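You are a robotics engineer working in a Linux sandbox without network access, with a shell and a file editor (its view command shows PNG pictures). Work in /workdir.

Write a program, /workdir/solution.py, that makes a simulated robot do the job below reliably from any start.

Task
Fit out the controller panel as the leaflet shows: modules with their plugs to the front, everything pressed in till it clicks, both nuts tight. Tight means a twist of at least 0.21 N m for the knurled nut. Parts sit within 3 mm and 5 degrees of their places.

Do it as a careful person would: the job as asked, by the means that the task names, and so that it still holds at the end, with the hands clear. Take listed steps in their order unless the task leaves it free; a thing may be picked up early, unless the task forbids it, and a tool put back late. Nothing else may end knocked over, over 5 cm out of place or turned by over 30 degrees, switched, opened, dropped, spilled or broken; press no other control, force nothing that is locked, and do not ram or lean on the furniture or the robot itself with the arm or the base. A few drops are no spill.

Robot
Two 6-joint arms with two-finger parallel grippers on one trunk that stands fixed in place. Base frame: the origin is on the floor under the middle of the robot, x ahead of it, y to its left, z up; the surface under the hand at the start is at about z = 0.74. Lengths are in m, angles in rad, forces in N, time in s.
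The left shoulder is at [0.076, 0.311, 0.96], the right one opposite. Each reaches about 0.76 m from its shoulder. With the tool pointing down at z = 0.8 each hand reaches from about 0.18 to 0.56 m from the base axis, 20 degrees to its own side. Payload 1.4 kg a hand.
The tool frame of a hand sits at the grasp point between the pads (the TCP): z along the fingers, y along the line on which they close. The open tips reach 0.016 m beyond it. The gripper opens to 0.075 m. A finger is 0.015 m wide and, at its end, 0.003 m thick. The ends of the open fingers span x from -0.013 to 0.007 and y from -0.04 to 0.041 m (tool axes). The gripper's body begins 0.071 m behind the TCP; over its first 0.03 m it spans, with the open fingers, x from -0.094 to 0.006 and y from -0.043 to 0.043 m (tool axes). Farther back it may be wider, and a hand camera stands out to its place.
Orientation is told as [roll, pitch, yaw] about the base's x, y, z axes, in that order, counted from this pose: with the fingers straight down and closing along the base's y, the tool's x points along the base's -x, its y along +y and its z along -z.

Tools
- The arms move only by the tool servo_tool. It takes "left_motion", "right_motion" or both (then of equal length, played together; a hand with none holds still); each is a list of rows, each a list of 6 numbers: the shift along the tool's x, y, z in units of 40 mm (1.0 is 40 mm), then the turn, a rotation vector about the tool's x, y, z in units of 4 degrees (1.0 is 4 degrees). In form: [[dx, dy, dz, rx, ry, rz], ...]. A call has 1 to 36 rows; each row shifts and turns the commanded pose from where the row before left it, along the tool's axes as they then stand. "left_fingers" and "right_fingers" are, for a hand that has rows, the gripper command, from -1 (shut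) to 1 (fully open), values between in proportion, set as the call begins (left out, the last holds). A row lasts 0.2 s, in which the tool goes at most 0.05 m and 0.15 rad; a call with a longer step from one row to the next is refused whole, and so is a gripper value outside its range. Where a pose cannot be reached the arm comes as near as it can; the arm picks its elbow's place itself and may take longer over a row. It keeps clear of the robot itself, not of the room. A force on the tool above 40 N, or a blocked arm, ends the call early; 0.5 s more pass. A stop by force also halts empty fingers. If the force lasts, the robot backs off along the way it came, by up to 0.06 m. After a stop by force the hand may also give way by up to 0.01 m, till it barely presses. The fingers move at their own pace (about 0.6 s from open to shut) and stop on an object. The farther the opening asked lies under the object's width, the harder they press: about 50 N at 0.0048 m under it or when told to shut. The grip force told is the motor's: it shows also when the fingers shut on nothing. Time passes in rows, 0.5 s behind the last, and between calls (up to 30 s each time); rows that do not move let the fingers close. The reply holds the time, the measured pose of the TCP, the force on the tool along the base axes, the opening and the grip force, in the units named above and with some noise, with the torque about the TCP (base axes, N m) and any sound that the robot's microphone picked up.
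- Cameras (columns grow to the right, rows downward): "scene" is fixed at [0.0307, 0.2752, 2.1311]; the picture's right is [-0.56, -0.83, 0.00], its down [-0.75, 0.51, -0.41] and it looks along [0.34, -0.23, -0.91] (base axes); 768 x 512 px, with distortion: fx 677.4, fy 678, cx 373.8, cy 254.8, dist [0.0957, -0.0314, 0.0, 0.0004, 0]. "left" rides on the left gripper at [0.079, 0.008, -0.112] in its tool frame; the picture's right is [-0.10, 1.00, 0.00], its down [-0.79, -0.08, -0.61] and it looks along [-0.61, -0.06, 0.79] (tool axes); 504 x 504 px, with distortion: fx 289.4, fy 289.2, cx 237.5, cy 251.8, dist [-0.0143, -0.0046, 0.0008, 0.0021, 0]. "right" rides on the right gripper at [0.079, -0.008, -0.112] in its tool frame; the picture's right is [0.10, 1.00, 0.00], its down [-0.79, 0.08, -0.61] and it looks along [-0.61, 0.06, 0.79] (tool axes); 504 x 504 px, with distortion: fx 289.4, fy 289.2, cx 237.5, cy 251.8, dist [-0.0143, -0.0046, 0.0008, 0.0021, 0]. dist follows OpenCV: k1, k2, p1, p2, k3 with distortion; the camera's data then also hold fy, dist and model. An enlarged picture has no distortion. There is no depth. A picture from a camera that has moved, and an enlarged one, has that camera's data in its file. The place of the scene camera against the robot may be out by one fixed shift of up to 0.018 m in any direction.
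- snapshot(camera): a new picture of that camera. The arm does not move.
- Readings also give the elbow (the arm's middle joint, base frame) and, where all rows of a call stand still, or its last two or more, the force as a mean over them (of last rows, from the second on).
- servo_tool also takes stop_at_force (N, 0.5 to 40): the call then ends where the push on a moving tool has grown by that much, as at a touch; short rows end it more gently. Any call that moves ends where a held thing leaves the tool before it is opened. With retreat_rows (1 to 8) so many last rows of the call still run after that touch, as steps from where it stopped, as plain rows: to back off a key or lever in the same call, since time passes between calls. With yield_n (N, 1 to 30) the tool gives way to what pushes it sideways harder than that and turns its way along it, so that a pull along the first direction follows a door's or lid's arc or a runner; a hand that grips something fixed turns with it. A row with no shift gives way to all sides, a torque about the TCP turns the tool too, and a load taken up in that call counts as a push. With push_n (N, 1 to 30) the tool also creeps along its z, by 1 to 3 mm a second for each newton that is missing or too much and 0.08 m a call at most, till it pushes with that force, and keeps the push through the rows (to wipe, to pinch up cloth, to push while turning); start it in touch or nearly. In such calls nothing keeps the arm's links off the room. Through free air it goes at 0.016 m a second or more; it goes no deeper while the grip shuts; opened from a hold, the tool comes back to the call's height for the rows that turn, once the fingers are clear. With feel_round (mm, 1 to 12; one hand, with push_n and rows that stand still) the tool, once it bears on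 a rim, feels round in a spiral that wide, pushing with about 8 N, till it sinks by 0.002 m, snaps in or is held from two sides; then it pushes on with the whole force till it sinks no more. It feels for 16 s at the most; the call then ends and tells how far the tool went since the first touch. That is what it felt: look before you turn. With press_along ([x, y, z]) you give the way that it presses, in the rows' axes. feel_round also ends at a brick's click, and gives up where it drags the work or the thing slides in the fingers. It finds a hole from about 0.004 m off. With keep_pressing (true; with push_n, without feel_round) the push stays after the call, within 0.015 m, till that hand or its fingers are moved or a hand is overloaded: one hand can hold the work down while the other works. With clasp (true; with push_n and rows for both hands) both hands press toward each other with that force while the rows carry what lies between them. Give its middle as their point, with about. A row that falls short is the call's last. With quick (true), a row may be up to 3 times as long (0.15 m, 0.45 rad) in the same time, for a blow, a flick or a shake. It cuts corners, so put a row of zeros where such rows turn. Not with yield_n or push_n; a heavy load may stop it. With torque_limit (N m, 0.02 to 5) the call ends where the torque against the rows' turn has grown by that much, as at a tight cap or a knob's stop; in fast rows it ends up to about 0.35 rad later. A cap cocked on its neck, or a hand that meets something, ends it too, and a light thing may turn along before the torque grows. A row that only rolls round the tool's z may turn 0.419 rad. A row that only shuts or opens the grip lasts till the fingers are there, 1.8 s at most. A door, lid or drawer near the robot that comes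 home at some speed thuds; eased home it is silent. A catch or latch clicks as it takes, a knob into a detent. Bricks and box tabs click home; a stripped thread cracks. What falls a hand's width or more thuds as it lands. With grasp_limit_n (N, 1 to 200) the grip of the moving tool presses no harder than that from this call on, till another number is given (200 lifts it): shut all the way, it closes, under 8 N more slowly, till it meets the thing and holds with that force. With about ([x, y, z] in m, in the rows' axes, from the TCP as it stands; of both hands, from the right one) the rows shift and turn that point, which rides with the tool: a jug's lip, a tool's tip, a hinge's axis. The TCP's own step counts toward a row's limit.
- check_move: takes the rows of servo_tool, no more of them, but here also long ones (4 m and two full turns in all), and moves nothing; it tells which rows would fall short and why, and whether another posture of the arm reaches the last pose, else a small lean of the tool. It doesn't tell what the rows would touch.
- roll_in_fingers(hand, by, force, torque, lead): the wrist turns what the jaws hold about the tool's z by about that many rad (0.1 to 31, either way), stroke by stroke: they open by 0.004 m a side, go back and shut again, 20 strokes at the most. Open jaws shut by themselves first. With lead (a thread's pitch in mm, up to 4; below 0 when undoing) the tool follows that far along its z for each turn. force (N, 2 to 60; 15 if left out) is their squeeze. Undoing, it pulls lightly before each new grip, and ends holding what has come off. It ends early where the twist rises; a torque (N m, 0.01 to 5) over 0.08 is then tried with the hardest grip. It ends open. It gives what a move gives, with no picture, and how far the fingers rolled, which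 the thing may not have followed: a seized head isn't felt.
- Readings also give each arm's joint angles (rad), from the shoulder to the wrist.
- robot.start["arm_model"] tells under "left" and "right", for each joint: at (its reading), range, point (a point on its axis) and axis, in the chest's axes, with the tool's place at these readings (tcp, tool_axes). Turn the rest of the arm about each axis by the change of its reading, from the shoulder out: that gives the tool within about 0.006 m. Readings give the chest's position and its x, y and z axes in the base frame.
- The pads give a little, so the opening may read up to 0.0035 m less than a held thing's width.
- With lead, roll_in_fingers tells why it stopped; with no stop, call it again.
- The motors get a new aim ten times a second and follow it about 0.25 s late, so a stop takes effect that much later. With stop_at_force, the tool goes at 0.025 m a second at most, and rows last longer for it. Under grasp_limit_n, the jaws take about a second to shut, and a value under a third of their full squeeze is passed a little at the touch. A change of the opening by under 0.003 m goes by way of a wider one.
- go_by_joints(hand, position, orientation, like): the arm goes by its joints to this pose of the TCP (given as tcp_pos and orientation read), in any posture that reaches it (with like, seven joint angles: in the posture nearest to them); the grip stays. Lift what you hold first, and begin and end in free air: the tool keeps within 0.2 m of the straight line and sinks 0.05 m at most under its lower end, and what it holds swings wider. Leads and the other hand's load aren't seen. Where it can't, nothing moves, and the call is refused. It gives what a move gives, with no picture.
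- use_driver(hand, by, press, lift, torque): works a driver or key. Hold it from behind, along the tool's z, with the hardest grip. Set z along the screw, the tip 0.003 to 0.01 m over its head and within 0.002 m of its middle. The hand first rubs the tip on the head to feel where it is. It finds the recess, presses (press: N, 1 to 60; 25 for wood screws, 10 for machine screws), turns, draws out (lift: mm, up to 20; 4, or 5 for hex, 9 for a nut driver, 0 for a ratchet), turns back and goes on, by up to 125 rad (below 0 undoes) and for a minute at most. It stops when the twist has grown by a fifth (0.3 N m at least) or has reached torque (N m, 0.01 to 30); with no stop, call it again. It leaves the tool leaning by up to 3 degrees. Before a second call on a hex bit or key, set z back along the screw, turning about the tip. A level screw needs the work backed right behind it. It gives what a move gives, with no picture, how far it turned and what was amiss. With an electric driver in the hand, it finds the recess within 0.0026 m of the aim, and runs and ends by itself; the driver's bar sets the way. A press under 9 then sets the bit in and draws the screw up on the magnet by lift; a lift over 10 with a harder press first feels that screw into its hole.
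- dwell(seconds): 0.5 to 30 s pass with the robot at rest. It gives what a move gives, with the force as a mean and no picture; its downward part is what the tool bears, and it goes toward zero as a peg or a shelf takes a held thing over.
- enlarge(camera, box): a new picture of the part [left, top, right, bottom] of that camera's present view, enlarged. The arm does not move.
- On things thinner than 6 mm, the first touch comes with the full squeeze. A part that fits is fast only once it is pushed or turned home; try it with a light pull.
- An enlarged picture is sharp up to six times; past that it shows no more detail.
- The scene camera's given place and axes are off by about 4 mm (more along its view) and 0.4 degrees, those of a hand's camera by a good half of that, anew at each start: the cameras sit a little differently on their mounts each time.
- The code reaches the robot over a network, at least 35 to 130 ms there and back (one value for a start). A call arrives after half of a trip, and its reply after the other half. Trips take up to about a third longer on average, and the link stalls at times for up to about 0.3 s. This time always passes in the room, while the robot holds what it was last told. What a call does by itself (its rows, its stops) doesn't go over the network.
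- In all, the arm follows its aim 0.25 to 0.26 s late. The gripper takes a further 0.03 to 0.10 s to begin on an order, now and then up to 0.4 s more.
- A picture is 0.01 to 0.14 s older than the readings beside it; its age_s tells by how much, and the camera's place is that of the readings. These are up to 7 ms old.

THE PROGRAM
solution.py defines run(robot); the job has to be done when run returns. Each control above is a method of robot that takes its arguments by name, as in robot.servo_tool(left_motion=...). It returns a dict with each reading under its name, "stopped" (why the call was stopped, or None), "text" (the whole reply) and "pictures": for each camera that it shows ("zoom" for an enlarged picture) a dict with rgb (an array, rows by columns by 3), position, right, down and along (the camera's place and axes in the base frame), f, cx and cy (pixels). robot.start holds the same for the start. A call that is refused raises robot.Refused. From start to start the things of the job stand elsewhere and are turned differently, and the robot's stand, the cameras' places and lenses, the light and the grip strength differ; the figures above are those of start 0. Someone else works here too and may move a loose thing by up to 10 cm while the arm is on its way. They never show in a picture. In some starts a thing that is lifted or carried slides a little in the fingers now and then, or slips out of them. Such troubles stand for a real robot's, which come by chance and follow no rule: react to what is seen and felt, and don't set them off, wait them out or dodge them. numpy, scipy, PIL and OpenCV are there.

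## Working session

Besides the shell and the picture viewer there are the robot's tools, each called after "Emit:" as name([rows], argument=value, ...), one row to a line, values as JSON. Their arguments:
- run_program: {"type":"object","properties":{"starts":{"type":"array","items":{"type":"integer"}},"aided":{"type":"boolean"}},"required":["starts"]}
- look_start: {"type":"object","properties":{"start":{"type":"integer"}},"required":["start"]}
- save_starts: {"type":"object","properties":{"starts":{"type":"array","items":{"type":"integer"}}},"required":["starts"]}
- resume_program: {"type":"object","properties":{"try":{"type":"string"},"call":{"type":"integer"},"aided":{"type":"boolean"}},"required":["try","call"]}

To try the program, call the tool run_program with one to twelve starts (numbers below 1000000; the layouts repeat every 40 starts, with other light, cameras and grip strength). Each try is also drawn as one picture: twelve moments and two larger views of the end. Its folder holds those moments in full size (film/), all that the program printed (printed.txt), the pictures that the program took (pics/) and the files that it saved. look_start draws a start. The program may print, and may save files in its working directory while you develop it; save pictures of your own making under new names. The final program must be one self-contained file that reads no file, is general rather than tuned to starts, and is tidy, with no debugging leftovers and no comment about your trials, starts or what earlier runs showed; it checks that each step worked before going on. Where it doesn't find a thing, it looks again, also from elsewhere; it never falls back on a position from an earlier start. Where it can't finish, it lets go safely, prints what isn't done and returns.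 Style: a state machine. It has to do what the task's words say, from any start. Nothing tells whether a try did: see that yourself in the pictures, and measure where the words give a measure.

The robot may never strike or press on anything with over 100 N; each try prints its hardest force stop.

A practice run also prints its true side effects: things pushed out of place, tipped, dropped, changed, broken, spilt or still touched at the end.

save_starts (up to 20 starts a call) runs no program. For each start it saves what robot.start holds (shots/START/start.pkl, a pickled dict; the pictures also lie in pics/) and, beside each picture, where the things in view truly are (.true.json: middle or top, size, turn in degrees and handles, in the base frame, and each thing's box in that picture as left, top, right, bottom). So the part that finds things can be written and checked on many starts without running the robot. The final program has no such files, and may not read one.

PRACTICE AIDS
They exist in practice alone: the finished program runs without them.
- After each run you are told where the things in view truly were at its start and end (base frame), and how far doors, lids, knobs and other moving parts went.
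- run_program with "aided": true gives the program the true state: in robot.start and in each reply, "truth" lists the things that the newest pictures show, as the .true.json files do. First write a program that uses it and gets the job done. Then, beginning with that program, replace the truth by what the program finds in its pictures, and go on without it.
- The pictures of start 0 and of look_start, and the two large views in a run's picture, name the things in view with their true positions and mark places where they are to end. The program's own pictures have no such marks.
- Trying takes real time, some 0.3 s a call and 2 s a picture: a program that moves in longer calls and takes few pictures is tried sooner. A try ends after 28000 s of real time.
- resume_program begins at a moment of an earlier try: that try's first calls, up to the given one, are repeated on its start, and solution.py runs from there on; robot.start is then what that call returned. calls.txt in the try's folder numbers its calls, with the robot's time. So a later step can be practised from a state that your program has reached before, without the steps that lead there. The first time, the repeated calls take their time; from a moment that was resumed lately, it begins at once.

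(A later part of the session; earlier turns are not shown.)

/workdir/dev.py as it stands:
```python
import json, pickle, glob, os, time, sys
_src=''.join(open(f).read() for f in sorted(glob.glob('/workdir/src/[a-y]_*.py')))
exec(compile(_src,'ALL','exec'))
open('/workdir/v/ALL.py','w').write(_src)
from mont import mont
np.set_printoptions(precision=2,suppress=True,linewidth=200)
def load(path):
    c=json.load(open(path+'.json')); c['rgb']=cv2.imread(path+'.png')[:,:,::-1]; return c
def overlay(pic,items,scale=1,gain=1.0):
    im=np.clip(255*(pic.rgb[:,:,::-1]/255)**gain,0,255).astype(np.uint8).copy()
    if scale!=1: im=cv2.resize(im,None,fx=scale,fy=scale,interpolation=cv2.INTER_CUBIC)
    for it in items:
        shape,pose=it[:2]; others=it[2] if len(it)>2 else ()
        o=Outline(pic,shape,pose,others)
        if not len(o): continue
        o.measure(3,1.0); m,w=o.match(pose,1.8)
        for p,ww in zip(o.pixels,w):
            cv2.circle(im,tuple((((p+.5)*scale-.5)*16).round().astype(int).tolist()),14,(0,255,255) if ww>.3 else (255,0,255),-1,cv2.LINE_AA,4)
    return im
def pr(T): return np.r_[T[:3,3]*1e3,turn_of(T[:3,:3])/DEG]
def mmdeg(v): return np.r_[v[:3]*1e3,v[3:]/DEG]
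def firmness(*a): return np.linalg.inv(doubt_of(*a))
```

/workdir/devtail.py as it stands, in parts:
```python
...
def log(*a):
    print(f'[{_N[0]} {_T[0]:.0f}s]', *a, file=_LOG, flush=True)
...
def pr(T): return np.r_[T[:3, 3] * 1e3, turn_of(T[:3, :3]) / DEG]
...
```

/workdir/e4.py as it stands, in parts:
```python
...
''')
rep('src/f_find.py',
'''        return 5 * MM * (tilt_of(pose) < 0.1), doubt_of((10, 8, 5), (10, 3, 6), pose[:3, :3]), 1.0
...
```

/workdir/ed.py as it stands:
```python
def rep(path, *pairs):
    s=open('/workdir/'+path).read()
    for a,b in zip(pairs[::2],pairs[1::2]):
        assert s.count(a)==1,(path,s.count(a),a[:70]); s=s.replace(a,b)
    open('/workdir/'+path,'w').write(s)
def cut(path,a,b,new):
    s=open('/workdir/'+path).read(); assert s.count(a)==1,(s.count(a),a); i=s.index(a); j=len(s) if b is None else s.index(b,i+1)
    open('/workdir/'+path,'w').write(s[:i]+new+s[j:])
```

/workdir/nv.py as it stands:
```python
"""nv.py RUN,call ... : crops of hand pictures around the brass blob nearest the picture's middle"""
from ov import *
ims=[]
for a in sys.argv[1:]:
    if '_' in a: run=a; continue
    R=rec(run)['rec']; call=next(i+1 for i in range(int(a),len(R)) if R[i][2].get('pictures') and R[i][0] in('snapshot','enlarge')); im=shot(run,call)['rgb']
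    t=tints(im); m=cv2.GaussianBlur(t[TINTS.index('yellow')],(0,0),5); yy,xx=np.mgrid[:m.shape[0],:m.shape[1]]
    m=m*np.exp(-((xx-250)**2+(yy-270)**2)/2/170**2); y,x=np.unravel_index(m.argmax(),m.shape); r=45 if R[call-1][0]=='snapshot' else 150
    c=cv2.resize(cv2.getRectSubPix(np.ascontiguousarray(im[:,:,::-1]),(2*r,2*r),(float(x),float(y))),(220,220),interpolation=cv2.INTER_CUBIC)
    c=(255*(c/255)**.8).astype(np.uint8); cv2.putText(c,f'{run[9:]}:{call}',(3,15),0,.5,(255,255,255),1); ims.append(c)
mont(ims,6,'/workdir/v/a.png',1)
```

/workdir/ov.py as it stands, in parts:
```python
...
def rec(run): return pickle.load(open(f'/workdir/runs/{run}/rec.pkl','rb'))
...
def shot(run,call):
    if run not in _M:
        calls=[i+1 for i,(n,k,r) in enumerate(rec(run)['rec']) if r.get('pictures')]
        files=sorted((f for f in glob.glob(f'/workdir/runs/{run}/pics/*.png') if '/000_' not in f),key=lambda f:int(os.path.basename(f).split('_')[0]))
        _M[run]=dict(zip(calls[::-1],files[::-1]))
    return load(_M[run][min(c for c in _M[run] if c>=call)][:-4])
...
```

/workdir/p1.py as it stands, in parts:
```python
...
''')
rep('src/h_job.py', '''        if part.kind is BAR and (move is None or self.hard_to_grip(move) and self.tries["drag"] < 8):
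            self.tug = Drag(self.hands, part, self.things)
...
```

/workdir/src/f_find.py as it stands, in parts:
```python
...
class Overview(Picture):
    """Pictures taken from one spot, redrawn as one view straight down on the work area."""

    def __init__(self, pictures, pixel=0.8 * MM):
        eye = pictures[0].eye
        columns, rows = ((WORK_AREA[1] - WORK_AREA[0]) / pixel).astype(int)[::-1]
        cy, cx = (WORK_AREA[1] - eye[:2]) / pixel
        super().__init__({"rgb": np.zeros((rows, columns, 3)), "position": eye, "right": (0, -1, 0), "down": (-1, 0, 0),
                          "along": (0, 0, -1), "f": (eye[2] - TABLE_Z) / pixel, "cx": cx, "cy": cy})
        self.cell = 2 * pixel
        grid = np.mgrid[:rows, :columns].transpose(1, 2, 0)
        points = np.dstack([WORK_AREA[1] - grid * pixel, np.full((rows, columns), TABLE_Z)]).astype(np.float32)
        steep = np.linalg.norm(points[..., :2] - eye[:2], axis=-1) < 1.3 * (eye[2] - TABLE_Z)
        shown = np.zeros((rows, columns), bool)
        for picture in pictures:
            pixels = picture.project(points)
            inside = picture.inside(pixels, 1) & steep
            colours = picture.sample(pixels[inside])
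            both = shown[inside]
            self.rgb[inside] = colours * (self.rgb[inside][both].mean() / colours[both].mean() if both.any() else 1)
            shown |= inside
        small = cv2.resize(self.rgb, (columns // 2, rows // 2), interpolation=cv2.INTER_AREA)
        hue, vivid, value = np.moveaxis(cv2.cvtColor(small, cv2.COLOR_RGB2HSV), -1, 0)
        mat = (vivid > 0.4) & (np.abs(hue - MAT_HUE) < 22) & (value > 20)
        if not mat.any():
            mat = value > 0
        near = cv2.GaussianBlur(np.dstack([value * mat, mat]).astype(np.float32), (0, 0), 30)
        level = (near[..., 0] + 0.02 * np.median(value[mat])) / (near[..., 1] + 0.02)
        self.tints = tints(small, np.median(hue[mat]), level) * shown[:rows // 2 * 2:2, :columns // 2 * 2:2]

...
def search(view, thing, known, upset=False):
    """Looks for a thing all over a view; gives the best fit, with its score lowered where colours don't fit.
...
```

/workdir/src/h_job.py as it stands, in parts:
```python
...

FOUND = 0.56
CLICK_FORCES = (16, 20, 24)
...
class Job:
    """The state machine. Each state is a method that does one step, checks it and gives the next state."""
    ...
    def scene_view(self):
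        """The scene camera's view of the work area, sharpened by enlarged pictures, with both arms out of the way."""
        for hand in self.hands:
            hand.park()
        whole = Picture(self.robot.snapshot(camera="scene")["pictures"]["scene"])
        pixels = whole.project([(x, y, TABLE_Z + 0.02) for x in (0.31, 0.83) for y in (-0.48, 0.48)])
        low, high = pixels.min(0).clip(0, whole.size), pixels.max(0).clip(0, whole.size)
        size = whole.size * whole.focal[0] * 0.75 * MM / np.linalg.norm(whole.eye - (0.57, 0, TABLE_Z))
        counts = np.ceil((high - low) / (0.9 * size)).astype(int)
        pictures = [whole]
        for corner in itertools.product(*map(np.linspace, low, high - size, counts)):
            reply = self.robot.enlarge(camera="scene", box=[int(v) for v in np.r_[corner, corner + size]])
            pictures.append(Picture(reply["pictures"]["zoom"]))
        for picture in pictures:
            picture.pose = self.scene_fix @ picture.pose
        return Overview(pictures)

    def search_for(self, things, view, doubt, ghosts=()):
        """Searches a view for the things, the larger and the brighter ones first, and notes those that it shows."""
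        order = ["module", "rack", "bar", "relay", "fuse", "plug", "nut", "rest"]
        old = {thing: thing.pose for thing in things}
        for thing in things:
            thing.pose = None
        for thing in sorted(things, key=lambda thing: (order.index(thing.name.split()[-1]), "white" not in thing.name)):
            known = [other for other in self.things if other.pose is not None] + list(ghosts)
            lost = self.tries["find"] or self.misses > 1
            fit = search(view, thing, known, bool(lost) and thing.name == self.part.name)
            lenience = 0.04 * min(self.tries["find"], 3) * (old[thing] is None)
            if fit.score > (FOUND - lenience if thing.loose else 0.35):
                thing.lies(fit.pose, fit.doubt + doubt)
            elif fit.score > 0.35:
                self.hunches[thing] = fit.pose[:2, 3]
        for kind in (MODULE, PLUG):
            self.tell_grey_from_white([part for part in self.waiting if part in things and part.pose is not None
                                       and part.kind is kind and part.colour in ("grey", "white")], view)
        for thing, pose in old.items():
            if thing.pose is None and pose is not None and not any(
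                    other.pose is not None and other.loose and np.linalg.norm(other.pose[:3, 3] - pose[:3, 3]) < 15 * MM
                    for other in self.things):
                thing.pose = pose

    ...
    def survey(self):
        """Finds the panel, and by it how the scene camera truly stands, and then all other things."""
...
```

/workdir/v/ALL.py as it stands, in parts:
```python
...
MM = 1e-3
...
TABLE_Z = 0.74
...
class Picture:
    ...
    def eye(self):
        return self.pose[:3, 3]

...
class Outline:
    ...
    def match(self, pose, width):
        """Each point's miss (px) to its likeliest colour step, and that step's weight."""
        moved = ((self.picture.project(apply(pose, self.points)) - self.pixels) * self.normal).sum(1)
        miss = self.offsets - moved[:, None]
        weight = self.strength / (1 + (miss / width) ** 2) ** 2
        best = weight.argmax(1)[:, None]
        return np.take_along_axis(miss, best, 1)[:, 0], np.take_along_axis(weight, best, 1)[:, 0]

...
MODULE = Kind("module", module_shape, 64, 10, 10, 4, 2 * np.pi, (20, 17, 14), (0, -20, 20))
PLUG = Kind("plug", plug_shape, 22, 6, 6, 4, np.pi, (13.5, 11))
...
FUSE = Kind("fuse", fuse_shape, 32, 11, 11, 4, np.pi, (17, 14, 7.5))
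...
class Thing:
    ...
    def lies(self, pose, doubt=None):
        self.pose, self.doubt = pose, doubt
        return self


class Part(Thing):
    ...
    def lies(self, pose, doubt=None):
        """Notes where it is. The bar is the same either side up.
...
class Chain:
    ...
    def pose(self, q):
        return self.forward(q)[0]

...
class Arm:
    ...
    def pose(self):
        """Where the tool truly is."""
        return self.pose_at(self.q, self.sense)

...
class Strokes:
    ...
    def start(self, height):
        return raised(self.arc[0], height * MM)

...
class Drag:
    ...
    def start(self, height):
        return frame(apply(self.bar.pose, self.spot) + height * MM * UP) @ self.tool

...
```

```bash
cd /workdir && grep -E "^\[(4[7-9]|5[0-7]|9[0-9]|10[0-9]|11[0-9]|12[0-9]|130) " runs/022_start17/log.txt | grep -E "brass|TROUB" | grep -v "==" | cut -c1-125 | head -40; python nv.py 022_start17 56 96 104 111 114 117 120 124 022_start19 76 79 022_start0 348 351; grep -E "^\[(6[0-9]|7[0-9]|80) " runs/022_start19/log.txt | grep -E "brass|TROUB" | grep -v "==" | cut -c1-125 | head
```

```text
[47 112s]    fit#14 brass nut 0.99/107 d [-0.3 -0.1 -0.2 -0.  -0.4 -0.2] prior [2.5 1.7 3.  1.8 2.5 0.7] post [0.4 0.4 0.4 0.
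[47 112s]     brass nut NONE
[50 120s]    fit#15 brass nut 1.00/108 d [ 0.2 -0.  -0.1 -0.1  0.2 -0.2] prior [1.6 2.6 3.  3.5 2.1 0.7] post [0.3 0.5 0.4 0.
[57 133s]    search brass nut 0.20
[57 133s]    fit#17 brass nut 0.00/0 d [0. 0. 0. 0. 0. 0.] prior [5. 5. 5. 5. 5. 5.] post None 0.0s
[57 133s]     tin bar None | brass nut None
[90 204s]    fit#26 brass nut 0.98/102 d [ 2.7 -1.2 -3.3 -0.2 -0.5 -0. ] prior [2.8 1.3 3.  1.7 3.7 0.7] post [0.6 0.2 0.5 0.
[97 218s]    search brass nut 0.70 60 [363.  -1. 740.] up [ -0.  -0. 100.]
[97 218s]     tin bar None | brass nut [363.  -1. 740.  -0.   0.   0.]
[97 218s]     brass nut left lean 20 from 0 to -0 tip [-4.  0.  2.] skew 0 seat dz 7 cost 0.3
[101 232s]    fit#28 brass nut 0.92/62 d [ 1.3 -4.3  1.9 -0.2 -0.3  0. ] prior [ 7.5  7.7  3.5  1.1  1.1 12. ] post [ 1.5  0.
[103 234s]    fit#29 brass nut 0.98/152 d [-2.5 -1.2  1.7 -0.4  0.2  2.9] prior [ 4.9  5.1  2.   1.   1.  12. ] post [0.5 0.1
[106 238s]     TROUBLE the part slipped out of the fingers
[108 242s]     brass nut right lean 30 from 84 to 60 tip [-9. -0.  7.] skew 0 stand [360.    0.  752.8 -81.3 -47.  -96.9] cos
[112 256s]    fit#30 brass nut 0.66/24 d [-15.2  -7.3  -3.2   0.1   0.9   0.4] prior [ 8.7  8.1  6.4  3.4 11.2  4.7] post [ 1
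[112 256s]     brass nut right lean 40 from -96 to -60 tip [-9.  0. 13.] skew 0 stand [360.  120.  742.7 -10.5 -18.1 -59.4] c
[116 269s]    fit#31 brass nut 0.44/61 d [ 1.1  2.  -1.8 -0.6 -0.4 -0.3] prior [ 6.8  7.9  5.5  3.4 11.   4.6] post [ 0.9  2.
[118 274s]    search brass nut 0.71 31 [ 579. -234.  754.] up [100.  -0.   0.]
[118 274s]    search brass nut 0.00
[118 274s]     brass nut [ 579. -234.  754.  -66.  -71.  -66.] | brass nut None
[118 274s]     brass nut right lean 30 from 94 to 60 tip [-9. -0.  7.] skew 0 stand [360.    0.  752.8 -81.3 -47.  -96.9] cos
[121 286s]    fit#33 brass nut 0.58/37 d [ 6.1 -5.5 -1.  -0.  -0.1 -0.6] prior [7.  6.9 3.6 1.  1.1 3.4] post [0.7 2.6 2.8 1.
[123 288s]    fit#34 brass nut 0.39/94 d [-11.7   4.4  -0.8  -0.    0.8  -0.4] prior [4.3 4.7 3.1 1.  1.1 3.2] post [0.4 1.3 
[125 293s]    search brass nut 0.71 30 [ 578. -234.  754.] up [100.   0.   0.]
[125 293s]    search brass nut 0.00
[125 293s]     brass nut [ 578. -234.  754.  -66.  -71.  -66.] | brass nut None
[125 293s]     brass nut right lean 5 from -85 to -60 tip [-9.  0. 19.] skew 0 stand [360.    0.  752.8 -41.6 -72.1 -49.6] co
[128 302s]    fit#36 brass nut 0.55/53 d [-2.3 -6.2  0.5  0.   0.1  0.9] prior [6.9 6.8 3.3 1.  1.  3.7] post [0.9 1.9 2.7 0.
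[130 307s]    search brass nut 0.72 31 [ 579. -234.  754.] up [100.   0.   0.]
[130 307s]    search brass nut 0.00
[130 307s]     brass nut None | brass nut None
[60 105s]     DROP brass nut [594.9 304.4 856.8  55.7 -42.5 -76.1] tilt 64
[62 107s]     TROUBLE the part slipped out of the fingers
[75 116s]    search brass nut 0.78 49 [631. 280. 740.] up [ -0.  -0. 100.]
[75 116s]     brass nut [631. 280. 740.  -0.   0.   0.]
[75 116s]     brass nut [631. 280. 740.  -0.   0.   0.]
[75 116s]     brass nut left lean 40 from -60 to -60 tip [ 0. -0.  2.] skew 0 seat dz 7 cost 10.6
[78 126s]    fit#16 brass nut 0.00/0 d [ 0. -0.  0.  0.  0.  0.] prior [ 8.2  8.8  6.6  1.4  1.8 12.2] post None 0.0s
[80 130s]    search brass nut 0.70 50 [632. 281. 755.] up [  -0.   -0. -100.]
[80 130s]     brass nut [ 632.  281.  755.    0. -180.   -0.]
[80 130s]     brass nut NONE
```

View /workdir/v/a.png

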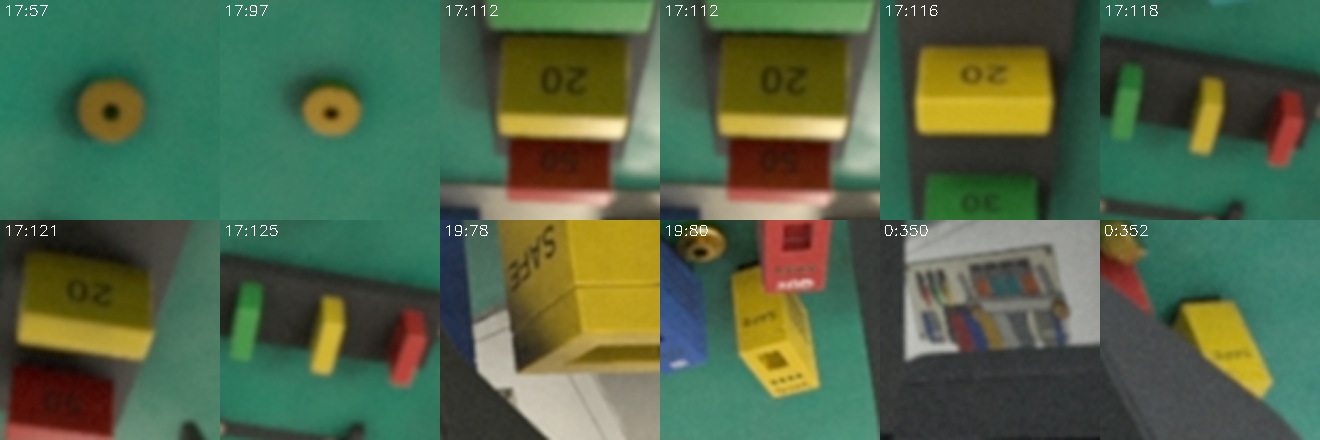

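```bash
cd /workdir && grep -E "^\[(4[0-9]|5[0-7]) " runs/022_start17/log.txt | grep -vE "==" | cut -c1-175 | head -20; grep -A1 "== survey" runs/022_start17/log.txt | head -0; grep -m1 "panel \[" runs/022_start17/log.txt | tr '|' '\n' | grep -E "fuse|nut|bar|rest"; grep -E "^\[(9|1[0-9]|2[0-9]|3[0-9]) " runs/022_start17/log.txt | grep search | grep -E "nut|yellow fuse|bar" | cut -c1-100; python ov.py 022_start17 c57 c97 s.9 n2
```

```text
[41 106s]    fit#12 brass nut 0.86/61 d [-1.2 -0.7 -0.7 -0.   0.2  0.5] prior [ 6.8  7.1  3.4  1.   1.  12. ] post [ 1.3  0.9  1.5  0.9  0.8 11.9] 0.0s
[43 107s]    fit#13 brass nut 0.96/157 d [-0.8 -1.6  0.1  0.2 -0.3  2.7] prior [ 3.8  5.3  2.   0.9  0.9 11.9] post [0.5 0.3 0.5 0.4 0.3 2.4] 0.0s
[47 112s]    fit#14 brass nut 0.99/107 d [-0.3 -0.1 -0.2 -0.  -0.4 -0.2] prior [2.5 1.7 3.  1.8 2.5 0.7] post [0.4 0.4 0.4 0.3 0.4 0.7] 0.0s
[47 112s]     opening 25.1 hold vs plan [-0.5 -0.2  0.9 -0.2 -0.4 29.8]
[47 112s]     brass nut NONE
[50 120s]    fit#15 brass nut 1.00/108 d [ 0.2 -0.  -0.1 -0.1  0.2 -0.2] prior [1.6 2.6 3.  3.5 2.1 0.7] post [0.3 0.5 0.4 0.4 0.3 0.7] 0.0s
[57 133s]    fit#16 panel 0.89/65 d [-1.  -0.4 -0.6  0.1  0.2 -0.1] prior [7.6 8.4 6.8 0.9 1.  1. ] post [1.9 1.1 2.4 0.4 0.4 0.4] 0.0s
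[57 133s]    search tin bar 0.14
[57 133s]    search yellow plug 0.61
[57 133s]    search brass nut 0.20
[57 133s]    fit#17 brass nut 0.00/0 d [0. 0. 0. 0. 0. 0.] prior [5. 5. 5. 5. 5. 5.] post None 0.0s
[57 133s]     tin bar None | brass nut None
 fuse rack None 
 rest None 
 yellow fuse [ 492.  375.  754.  -22. -128. -117.] 
 green fuse None 
 red fuse [791. 165. 740.   0.   0. 143.] 
 tin bar None 
 brass nut None 
 brass nut None
[9 6s]    search tin bar 0.40
[9 6s]    search yellow fuse 0.64
[9 6s]    search brass nut 0.21
[9 6s]    search brass nut 0.21
[9 6s]    search tin bar 0.40
[29 62s]    search tin bar 0.29
[29 62s]    search brass nut 0.00
[29 62s]    search brass nut 0.00
[32 73s]    search tin bar 0.00
[32 73s]    search brass nut 0.73
[32 73s]    search brass nut 0.20
[35 84s]    search tin bar 0.15
[35 84s]    search brass nut 0.00
[38 94s]    search tin bar 0.00
[38 94s]    search brass nut 0.77
```

View /workdir/v/a.png

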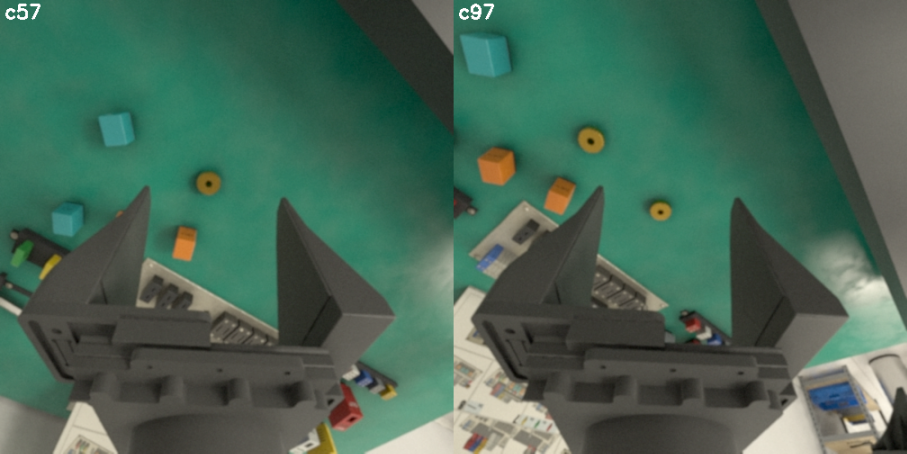

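```bash
cd /workdir && ls -d runs/*_start17 | tr '\n' ' '; for r in runs/01[5-9]_start17 runs/02[1-2]_start17; do [ -f $r/log.txt ] && echo $r $(grep -m1 "panel \[" $r/log.txt | tr '|' '\n' | grep -c None); done; for f in runs/01[6-9]_start*/log.txt runs/02[12]_start*/log.txt; do echo -n "$(echo $f | cut -d/ -f2 | sed s/_start/:/)=$(grep -m1 'panel \[' $f | tr '|' '\n' | grep -c None) "; done; grep -E "^\[9 " runs/022_start17/log.txt | grep search | sed 's/.*search//' | tr '\n' ';'; python tp.py 022_start17,9 n1
```

```text
runs/011_start17 runs/016_start17 runs/017_start17 runs/019_start17 runs/020_start17 runs/021_start17 runs/022_start17 runs/016_start17 0
runs/017_start17 0
runs/019_start17 0
runs/021_start17 11
runs/022_start17 11
016:0=0 016:1=0 016:10=0 016:11=1 016:12=4 016:13=0 016:14=0 016:17=0 016:18=0 016:19=0 016:3=0 016:4=0 017:1=0 017:10=0 017:12=4 017:15=0 017:17=0 017:18=0 017:19=0 017:2=1 017:3=0 017:4=0 017:6=3 017:9=0 018:0=0 018:1=0 018:11=1 018:12=4 018:13=0 018:14=0 018:16=1 018:4=0 018:5=0 018:7=0 018:8=0 018:9=0 019:0=0 019:10=0 019:13=0 019:15=0 019:17=0 019:18=0 019:19=0 019:2=1 019:3=0 019:5=0 019:6=3 019:9=0 021:0=0 021:10=0 021:13=0 021:15=0 021:17=11 021:18=0 021:19=0 021:2=1 021:3=0 021:5=4 021:6=3 021:9=0 022:0=0 022:12=11 022:13=0 022:15=0 022:17=11 022:18=0 022:19=0 022:2=1 022:3=0 022:5=4 022:6=3 022:9=0  panel 0.75; white module 0.93; grey module 0.82; yellow module 0.90; blue module 0.88; red module 0.90; plug rack 0.64; fuse rack 0.26; tin bar 0.40; orange relay 0.27; teal relay 0.00; teal relay 0.00; orange relay 0.27; yellow fuse 0.64; green fuse 0.00; red fuse 0.66; white plug 0.94; grey plug 0.98; yellow plug 0.31; blue plug 0.94; red plug 0.95; brass nut 0.21; brass nut 0.21; rest 0.26; tin bar 0.40;
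```

View /workdir/v/a.png

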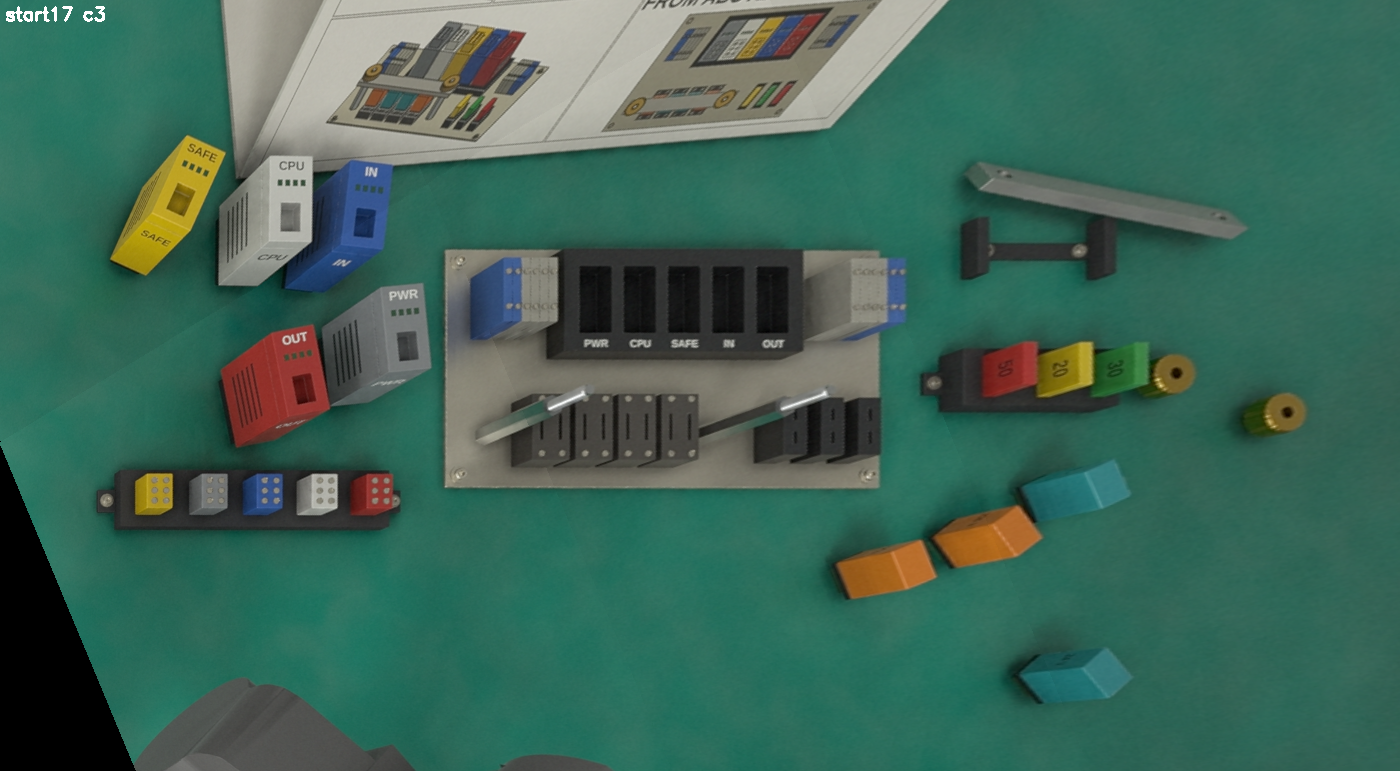

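```bash
cd /workdir && python - <<'E'
from ed import *
rep('src/f_find.py',
'''    """Pictures taken from one spot, redrawn as one view straight down on the work area."""

    def __init__(self, pictures, pixel=0.8 * MM):''','''    """Pictures taken from one spot, redrawn as one view straight down on the work area, out to so many eye heights."""

    def __init__(self, pictures, radius=1.3, pixel=0.8 * MM):''',
'''< 1.3 * (eye[2] - TABLE_Z)''','''< radius * (eye[2] - TABLE_Z)''')
rep('src/h_job.py','return Overview(pictures)','return Overview(pictures, np.inf)','FOUND = 0.56','FOUND, SURE = 0.56, 0.78')
cut('src/h_job.py','    def search_for(','        for kind in (MODULE, PLUG):','''    def search_for(self, things, view, doubt, ghosts=()):
        """Searches a view for the things and notes those that it shows. The larger and the brighter ones come first;
        a part that fits only poorly waits till the others have taken their places."""
        order = ["module", "rack", "bar", "relay", "fuse", "plug", "nut", "rest"]
        old = {thing: thing.pose for thing in things}
        for thing in things:
            thing.pose = None
        things = sorted(things, key=lambda thing: (order.index(thing.name.split()[-1]), "white" not in thing.name))
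        queue = [(thing, SURE if thing.loose else 0.35) for thing in things]
        for thing, least in queue:
            known = [other for other in self.things if other.pose is not None] + list(ghosts)
            lost = bool(self.tries["find"] or self.misses > 1) and thing.name == self.part.name
            fit = search(view, thing, known, lost and least < SURE)
            if fit.score > least:
                thing.lies(fit.pose, fit.doubt + doubt)
            elif least == SURE and (fit.score > 0.25 or lost):
                queue.append((thing, FOUND - 0.04 * min(self.tries["find"], 3) * (old[thing] is None)))
            elif fit.score > 0.35:
                self.hunches[thing] = fit.pose[:2, 3]
''')
E
cat > t21.py <<'E'
"""replay the survey of logged runs with the present code; compare with the truth and the log"""
from ov import *
import re
class Rb:
    Refused=ValueError
    def __init__(s,run):
        s.run=run; s.R=rec(run); s.start=dict(s.R['start']); s.start['pictures']={c:load(f'runs/{run}/pics/000_{c}') for c in ('left','right','scene')}
        s.i=next(i for i,(n,k,r) in enumerate(s.R['rec']) if n=='snapshot' and k['camera']=='scene')
    def snapshot(s,camera): s.i+=1; return {'pictures':{'scene':shot(s.run,s.i)}}
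    def enlarge(s,camera,box): s.i+=1; return {'pictures':{'zoom':shot(s.run,s.i)}}
for run in sys.argv[1:]:
    j=Job(Rb(run))
    for h in j.hands: h.parked=True
    t=time.time(); j.survey()
    line=next(l for l in open(f'runs/{run}/log.txt') if 'panel [' in l); old=[]
    for e in line.split(']',1)[1].split('|'):
        m=re.match(r'\s*([a-z ]+?) (None|\[(.*)\])',e); old.append((m[1],None if m[2]=='None' else np.array(m[3].split(),float)))
    out=[]
    for th in j.things:
        c=[p for n,p in old if n==th.name and p is not None]
        if th.pose is None: out.append(f'{th.name} NONE'+(' (was found)' if len(c)==sum(n==th.name for n,p in old) else ''))
        elif not c or min(np.linalg.norm(p[:3]-th.pose[:3,3]*1e3) for p in c)>3: out.append(f'{th.name} {pr(th.pose).round()} was {[p[:3] for p in c]}')
    print(run,f'{time.time()-t:.0f}s',' | '.join(out),flush=True)
E
(python t21.py 018_start{0,1,4,5,7,8,9,11,12,13} > v/o1.txt 2>&1 &); python t21.py 018_start{14,16} 019_start{2,3,6,10,15,17,18,19} 2>&1 | cut -c1-300; sleep 8; cut -c1-300 v/o1.txt
```

```text
018_start14 14s grey plug [483. 273. 743.   0.   0.   3.] was [array([484., 349., 743.])] | white plug NONE (was found)
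018_start16 14s rest NONE
019_start2 15s grey plug NONE
019_start3 12s 
019_start6 17s rest NONE | grey plug NONE | teal relay NONE
019_start10 13s 
019_start15 13s 
019_start17 15s 
019_start18 20s 
019_start19 12s 
018_start0 12s 
018_start1 14s 
018_start4 24s 
018_start5 18s 
018_start7 18s 
018_start8 15s 
018_start9 13s 
018_start11 15s rest NONE
```

```bash
cd /workdir && tail -2 v/o1.txt | cut -c1-300; python - <<'E'
from ed import *
cut('src/h_job.py','    def search_for(','        for kind in (MODULE, PLUG):','''    def search_for(self, things, view, doubt, ghosts=()):
        """Searches a view for the things and notes those that it shows. The larger and the brighter ones come first;
        a fuse or plug that fits only poorly waits till the others have taken their places."""
        order = ["module", "rack", "bar", "relay", "fuse", "plug", "nut", "rest"]
        old = {thing: thing.pose for thing in things}
        for thing in things:
            thing.pose = None
        queue = sorted(things, key=lambda thing: (order.index(thing.name.split()[-1]), "white" not in thing.name))
        for number, thing in enumerate(queue):
            known = [other for other in self.things if other.pose is not None] + list(ghosts)
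            lost = bool(self.tries["find"] or self.misses > 1) and thing.name == self.part.name
            fit = search(view, thing, known, lost)
            least = FOUND - 0.04 * min(self.tries["find"], 3) * (old[thing] is None) if thing.loose else 0.35
            may_wait = thing.loose and thing.kind in (FUSE, PLUG) and thing.colour in ("yellow", "red")
            if may_wait and least < fit.score < SURE and number < len(things):
                queue.append(thing)
            elif fit.score > least:
                thing.lies(fit.pose, fit.doubt + doubt)
            elif fit.score > 0.35:
                self.hunches[thing] = fit.pose[:2, 3]
''')
rep('src/h_job.py','''a fuse or plug that fits only poorly waits till the others have taken their places.''','''a fuse or plug that fits only poorly waits till the other of its colour has taken its place.''')
E
(python t21.py 018_start{0,1,4,5,7,8,9,11,12,13} > v/o1.txt 2>&1 &); python t21.py 018_start{14,16} 019_start{2,3,6,10,15,17,18,19} 2>&1 | cut -c1-300; sleep 15; cut -c1-300 v/o1.txt;  python sv2.py 018_start12 2>&1 | tail -3 | cut -c1-700
```

```text
018_start11 15s rest NONE
018_start12 37s white module NONE | grey plug [481. 300. 743.   0.   0.   0.] was [] | white plug NONE (was found) | yellow plug NONE | blue plug NONE
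018_start14 17s 
018_start16 13s rest NONE
019_start2 14s grey plug NONE
019_start3 11s 
019_start6 13s rest NONE | grey plug NONE | teal relay NONE
019_start10 11s 
019_start15 11s 
019_start17 13s 
019_start18 17s 
019_start19 9s 
018_start0 15s 
018_start1 15s 
018_start4 20s 
018_start5 15s 
018_start7 17s 
018_start8 12s 
018_start9 11s 
018_start11 13s rest NONE
018_start13 20s 
  File "ALL", line 2105, in survey
  File "ALL", line 2053, in search_for
TypeError: survey.<locals>.s2() takes 3 positional arguments but 4 were given
```

```bash
cd /workdir && python t21.py 018_start12 | cut -c1-300; python ts.py 022_start2,022_start3,022_start6,022_start15,022_start9,022_start12,022_start13 0 9999 1500
```

```text
018_start12 30s white module NONE | grey plug NONE | yellow plug NONE | blue plug NONE
## 022_start2 t (l35 S 0.4) a P30 OK 
 DROP grey@39 t8 (l40 S 0.5) a P46 OK 
 DROP yellow@54 t4 F58 {0.74 -0 100 1} t (l55 st 4.8) a P69 NONE SD75 LA83 {0.90 0 0 100} (l35 S 0.4) a P88 OK 
 DROP grey@96 t1 (l20 st 4.4) a P104 NONE SD110 LA118 (l55 st 4.8) a P123 NONE SD129 LA137 (l40 S 0.5) a P142 OK 
 DROP yellow@150 t6 F154 {0.86 -100 0 0} t (l20 st 4.4) a P196 NONE SD202 LA210 {0.91 -100 0 0} (l55 st 4.8) a P215 NONE SD221 LA229 {0.91 -0 -0 100} (l35 S 0.4) a P234 OK 
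 DROP grey@242 t3 F246 t F286 t F326 t
## 022_start3 t (l45 S 1.6) a P30 OK 
 DROP blue@38 t1 (l55 S 0.9) a P45 OK 
 DROP red@53 t3 F57 {0.87 -0 100 -0} t (l55 st 4.9) a P68 NONE SD74 LA82 {0.83 0 0 100} (r45 S 0.7) a P88 OK 
 DROP blue@96 t9 (l55 st 5.0) a P104 ATT (l55 st 5.5) a P109 NONE SD115 LA123 (r40 S 0.5) a P130 OK 
 DROP red@138 t7 F142 {0.70 -1 96 -29} t (r55 st 11.4) a P153 !stoppe NONE SD161 LA169 {0.78 -0 100 -0} (l55 st 4.9) a P175 NONE SD181 LA189 {0.85 0 0 100} (r45 S 0.7) a P195 OK 
 DROP blue@203 t6 (r25 st 10.1) a LA210 F212 t F252 {0.72 -0 100 0} t (r55 st 5.8) a LA263 F266 t (r35 st 5.5) a P291 LA293 F295 {0.72 -0 100 0} t (r55 st 6.8) a LA306 F308 t (r35 st 6.5) a
## 022_start6 t (l40 S 0.6) a P28 OK 
 DROP white@36 t3 (l45 S 2.2) a P43 OK 
 DROP blue@51 t4 F55 {0.72 -100 -0 0} t (l30 st 6.3) a LA64 F66 {0.72 -100 -0 0} t (l30 st 7.3) a LA75 F77 t (blue:l25 st 14.3) a LA94 F96 {0.64 10 9 99} t (l30 st 8.3) a LA105 F107 t (blue:l45 st 14.3) a LA121 F123 {0.64 10 10 99} t (blue:l20 st 9.3) a LA132 (l30 st 11.2) a LA137 F139 {0.71 0 100 1} t (blue:l5 st 10.2) a LA148 F {0.70 0 0 -100} NONE F {0.52 -6 96 -27} NONE F {0.73 0 100 1} NONE GIVEUP
 (l50 st 9.6) a P171 NONE SD178 LA186 (l55 st 5.1) a P191 NONE SD197 LA205 (r50 S 0.8) a P212 OK 
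 DROP blue@220 t3 F224 t F262 {0.52 23 97 11} t (r32 st 12.6) a
## 022_start15 t (l35 S 0.4) a P33 OK 
 DROP grey@41 t3 (l55 S 0.9) a P48 OK 
 DROP red@56 t7 F60 {0.55 -100 -0 0} t (l55 st 4.8) a P106 NONE SD113 LA121 {0.76 -1 1 -100} (r50 st 5.4) a P128 NONE SD134 LA142 {0.94 -100 -1 0} (r60 st 5.7) a P147 NONE SD153 LA161 (l35 S 0.4) a P168 OK 
 DROP grey@176 t3 F180 {0.61 51 19 84} t (l45 st 5.1) a P194 ATT (l45 st 5.1) a P199 NONE SD205 LA213 {0.69 -0 0 100} (r40 S 0.6) a P219 OK 
 DROP red@227 t3 (l20 st 4.4) a P235 NONE SD241 LA249 (l55 st 4.8) a P254 ATT (l50 st 4.9) a P260 NONE SD266 LA274 (l35 S 0.4) a P279 OK 
 DROP grey@287 t5 F291 {0.67 -13 -83 55} t (r5 st 9.0) a P305 NONE SD311 LA319 {0.86 -0 100 1} (r55 st 4.8) a P324 NONE SD330 LA338 {0.92 -0 0 100} (r40 S 0.5) a P343
## 022_start9 t (r55 S 12.2) DR29 LA38 (r45 S 12.1) DR40 LA49 (r45 S 11.8) DR51 LA60 (r45 S 13.2) DR62 LA71 NONE DR73 LA82 (r40 S 16.8) DR84 LA94 (r30 st 17.8) a P99 NONE SD106 LA114 (l20 S 2.3) a P120 OK 
 DROP tin@129 t0 F133 {0.90 0 -1 100} t (l25 S 6.3) a P147 OK 
 DROP tin@158 t15 F162 {0.78 0 0 100} t (l20 S 5.3) a P176 OK 
 DROP tin@185 t20 F189 {0.87 -0 0 100} t (l35 S 6.0) a P203 OK 
 DROP tin@213 t4 F {0.70 0 -1 100} NONE DR229 LA238 {0.82 -0 -1 100} (l15 S 7.7) a P243 OK 
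 DROP tin@252 t1 F256 {0.82 0 1 100} t (l25 S 2.7) a P270 OK 
 DROP tin@279 t14 F283 {0.92 -0 -0 100} t (l35 S 6.5) a P297 (l40 S 7.5) DR299 LA308 (l25 S 4.0) DR310 (l35 S 4.3) a P316 (l35 S 4.4) DR318 LA322 (l35 S 4.4) DR324 LA327 (l35 S 4.4) DR329 LA332 F334 {0.94 0 -0 100} t (l35 S 7.5) a P348 (l25 S 7.2) DR350 (l35 S 8.7) a P356 (l35 S 10.5) DR358 LA367 (l25 S 3.6) a P372 OK 
 DROP tin@382 t2
## 022_start12 t (r40 S 9.6) DR26 LA35 (r45 S 6.1) DR37 LA46 (r45 S 7.8) DR48 (r45 S 4.6) a P56 (r45 S 11.3) a P66 OK 
 DROP tin@76 t2 F80 {0.82 0 37 93} t (r50 S 10.1) DR88 LA97 (r50 S 8.7) DR100 LA109 {0.90 -4 -4 100} (r55 S 5.5) a P114 NONE SD120 LA128 {0.97 0 0 100} (l20 S 2.9) a P134 OK 
 DROP tin@143 t6 F147 t (l0 S 16.5) DR166 LA175 F177 t (l10 S 15.7) DR201 LA210 (l10 S 7.8) a P216 (l20 S 7.5) DR218 LA227 (l0 S 5.6) DR229 (l10 S 5.1) DR234 LA243 (l20 S 3.9) DR245 (l20 S 7.3) a P251 (l5 S 6.7) a P256 OK 
 DROP tin@264 t8 F268 t (l20 S 2.5) a P281
## 022_start13 t (r55 S 4.7) a P32 OK 
 DROP tin@41 t3 F45 {0.92 -8 -2 100} t (r40 S 5.7) a P59 OK 
 DROP tin@67 t4 F71 {0.76 -0 1 100} t (r40 S 9.6) a P85 NONE SD93 LA101 {0.97 0 -1 100} (r45 S 3.5) a P106 OK 
 DROP tin@115 t8 F119 {0.88 -0 1 100} t (r45 S 3.8) a P134 OK 
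 DROP tin@143 t3 F147 {0.91 2 -2 100} t (r35 S 7.6) a P161 OK 
 DROP tin@169 t5 F173 {0.92 2 1 100} t (r40 S 4.1) a P187 (r35 S 10.5) a P195 OK 
 DROP tin@204 t4 F208 {0.96 -7 -0 100} t (r45 S 11.0) DR219 LA228 (r50 S 9.5) a P233 LA241 (r45 S 16.7) DR244 LA253 {0.85 0 100 1} (r90 S 2.8) DR255 LA264 {0.85 0 -1 100} (r55 S 9.3) DR266 LA271 {0.86 -0 -1 100} (r55 S 9.3) DR273 LA282 {0.93 -0 0 100} (r40 S 9.0) a P287 OK 
 DROP tin@296 t4 F300 {0.92 0 56 83} t (r45 S 5.8) DR311 ATT (r35 S 7.0) a P317 OK 
 DROP tin@327 t8 F331 {0.88 5 3 100} t (r40 S 3.9) a (r40 S 2.0) a P349 OK 
 DROP tin@357 t13 F361 {0.86 0 -1 100} t (r50 S 3.8) a P375 OK 
 DROP tin@384 t2 F388 {0.78 -0 -1 100} t (r45 S 6.3) a P402 OK 
 DROP tin@411 t11 F415 {0.88 0 1 100} t (r50 S 4.2) a LA429 {0.65 -0 -1 100} (r45 S 5.0) a P434
```

```bash
cd /workdir && grep -E "^\[(20[3-9]|21[0-2]|25[0-9]|26[0-6]|29[0-5]) " runs/022_start3/log.txt | grep -E "blue" | grep -v "==" | cut -c1-135 | head -24; grep -E "^\[(5[0-9]|6[0-9]|7[0-7]) " runs/022_start6/log.txt | grep -E "blue|white" | grep -v "==" | cut -c1-135 | head -16;  python tp.py 022_start2,254,.54,.32,.13 022_start3,220,.55,-.42,.13 022_start6,62,.62,.28,.15 n3; cp v/a.png v/b.png; python ov.py 022_start3 c210 c263 022_start6 c64 s.8 n3; python - <<'E'
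import cv2,numpy as np
a=cv2.imread('/workdir/v/b.png'); b=cv2.imread('/workdir/v/a.png'); w=min(a.shape[1],b.shape[1]); cv2.imwrite('/workdir/v/a.png',np.vstack([a[:,:w],b[:,:w]]))
E
```

```text
[203 367s]     DROP blue module [ 562.  -281.8  821.8    2.1   -5.9   21.5] tilt 6
[212 389s]    search blue module 0.15
[212 389s]     blue module None | red module None
[260 485s]    search blue module 0.86
[51 95s]     DROP blue module [567.1 261.6 832.8  -0.8   4.2  29. ] tilt 4
[61 104s]    search white module 0.72 37 [588. 404. 768.] up [-100.   -0.    0.]
[61 104s]    search blue module 0.54
[61 104s]     rest None | white module [588. 404. 768.   3.  90.  -3.] | grey plug None | teal relay None
[61 104s]     rest None | white module [588. 404. 768.   3.  90.  -3.] | grey plug None | teal relay None
[61 104s]     white module left lean 30 from -4 to -120 tip [-8.  0. 36.] skew 0 stand [430.  120.  768.   90.7  52.4 -90.7] cost 6.3
[64 122s]    fit#14 white module 0.04/32 d [ 0.3  0.4  0.3  0.1 -0.1 -0.1] prior [6.2 6.4 4.7 1.2 1.2 2.6] post [4.1 1.4 2.7 1.  0.9 2.
[66 125s]    search white module 0.16 44 [600. 286. 768.] up [-100.   -0.   -0.]
[66 125s]    fit#16 white module 0.04/13 d [-0.1 -0.  -0.2  0.1  0.1 -0. ] prior [5. 5. 5. 5. 5. 5.] post [4.7 4.2 4.6 4.8 4.8 4.2] 0.1
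[66 125s]     rest None | white module None | teal relay None
[72 132s]    search white module 0.72 37 [588. 404. 768.] up [-100.   -0.    0.]
[72 132s]    search blue module 0.54
[72 132s]     rest None | white module [588. 404. 768.   3.  90.  -3.] | teal relay None
[72 132s]     rest None | white module [588. 404. 768.   3.  90.  -3.] | teal relay None
[72 132s]     white module left lean 30 from -4 to -120 tip [-8.  0. 36.] skew 0 stand [430.  120.  768.   90.7  52.4 -90.7] cost 7.3
[75 150s]    fit#17 white module 0.05/42 d [ 0.4  1.6  0.4  0.1 -0.1  0.1] prior [5.5 5.7 4.7 1.1 1.1 2.5] post [3.8 1.1 2.6 0.9 0.9 1.
```

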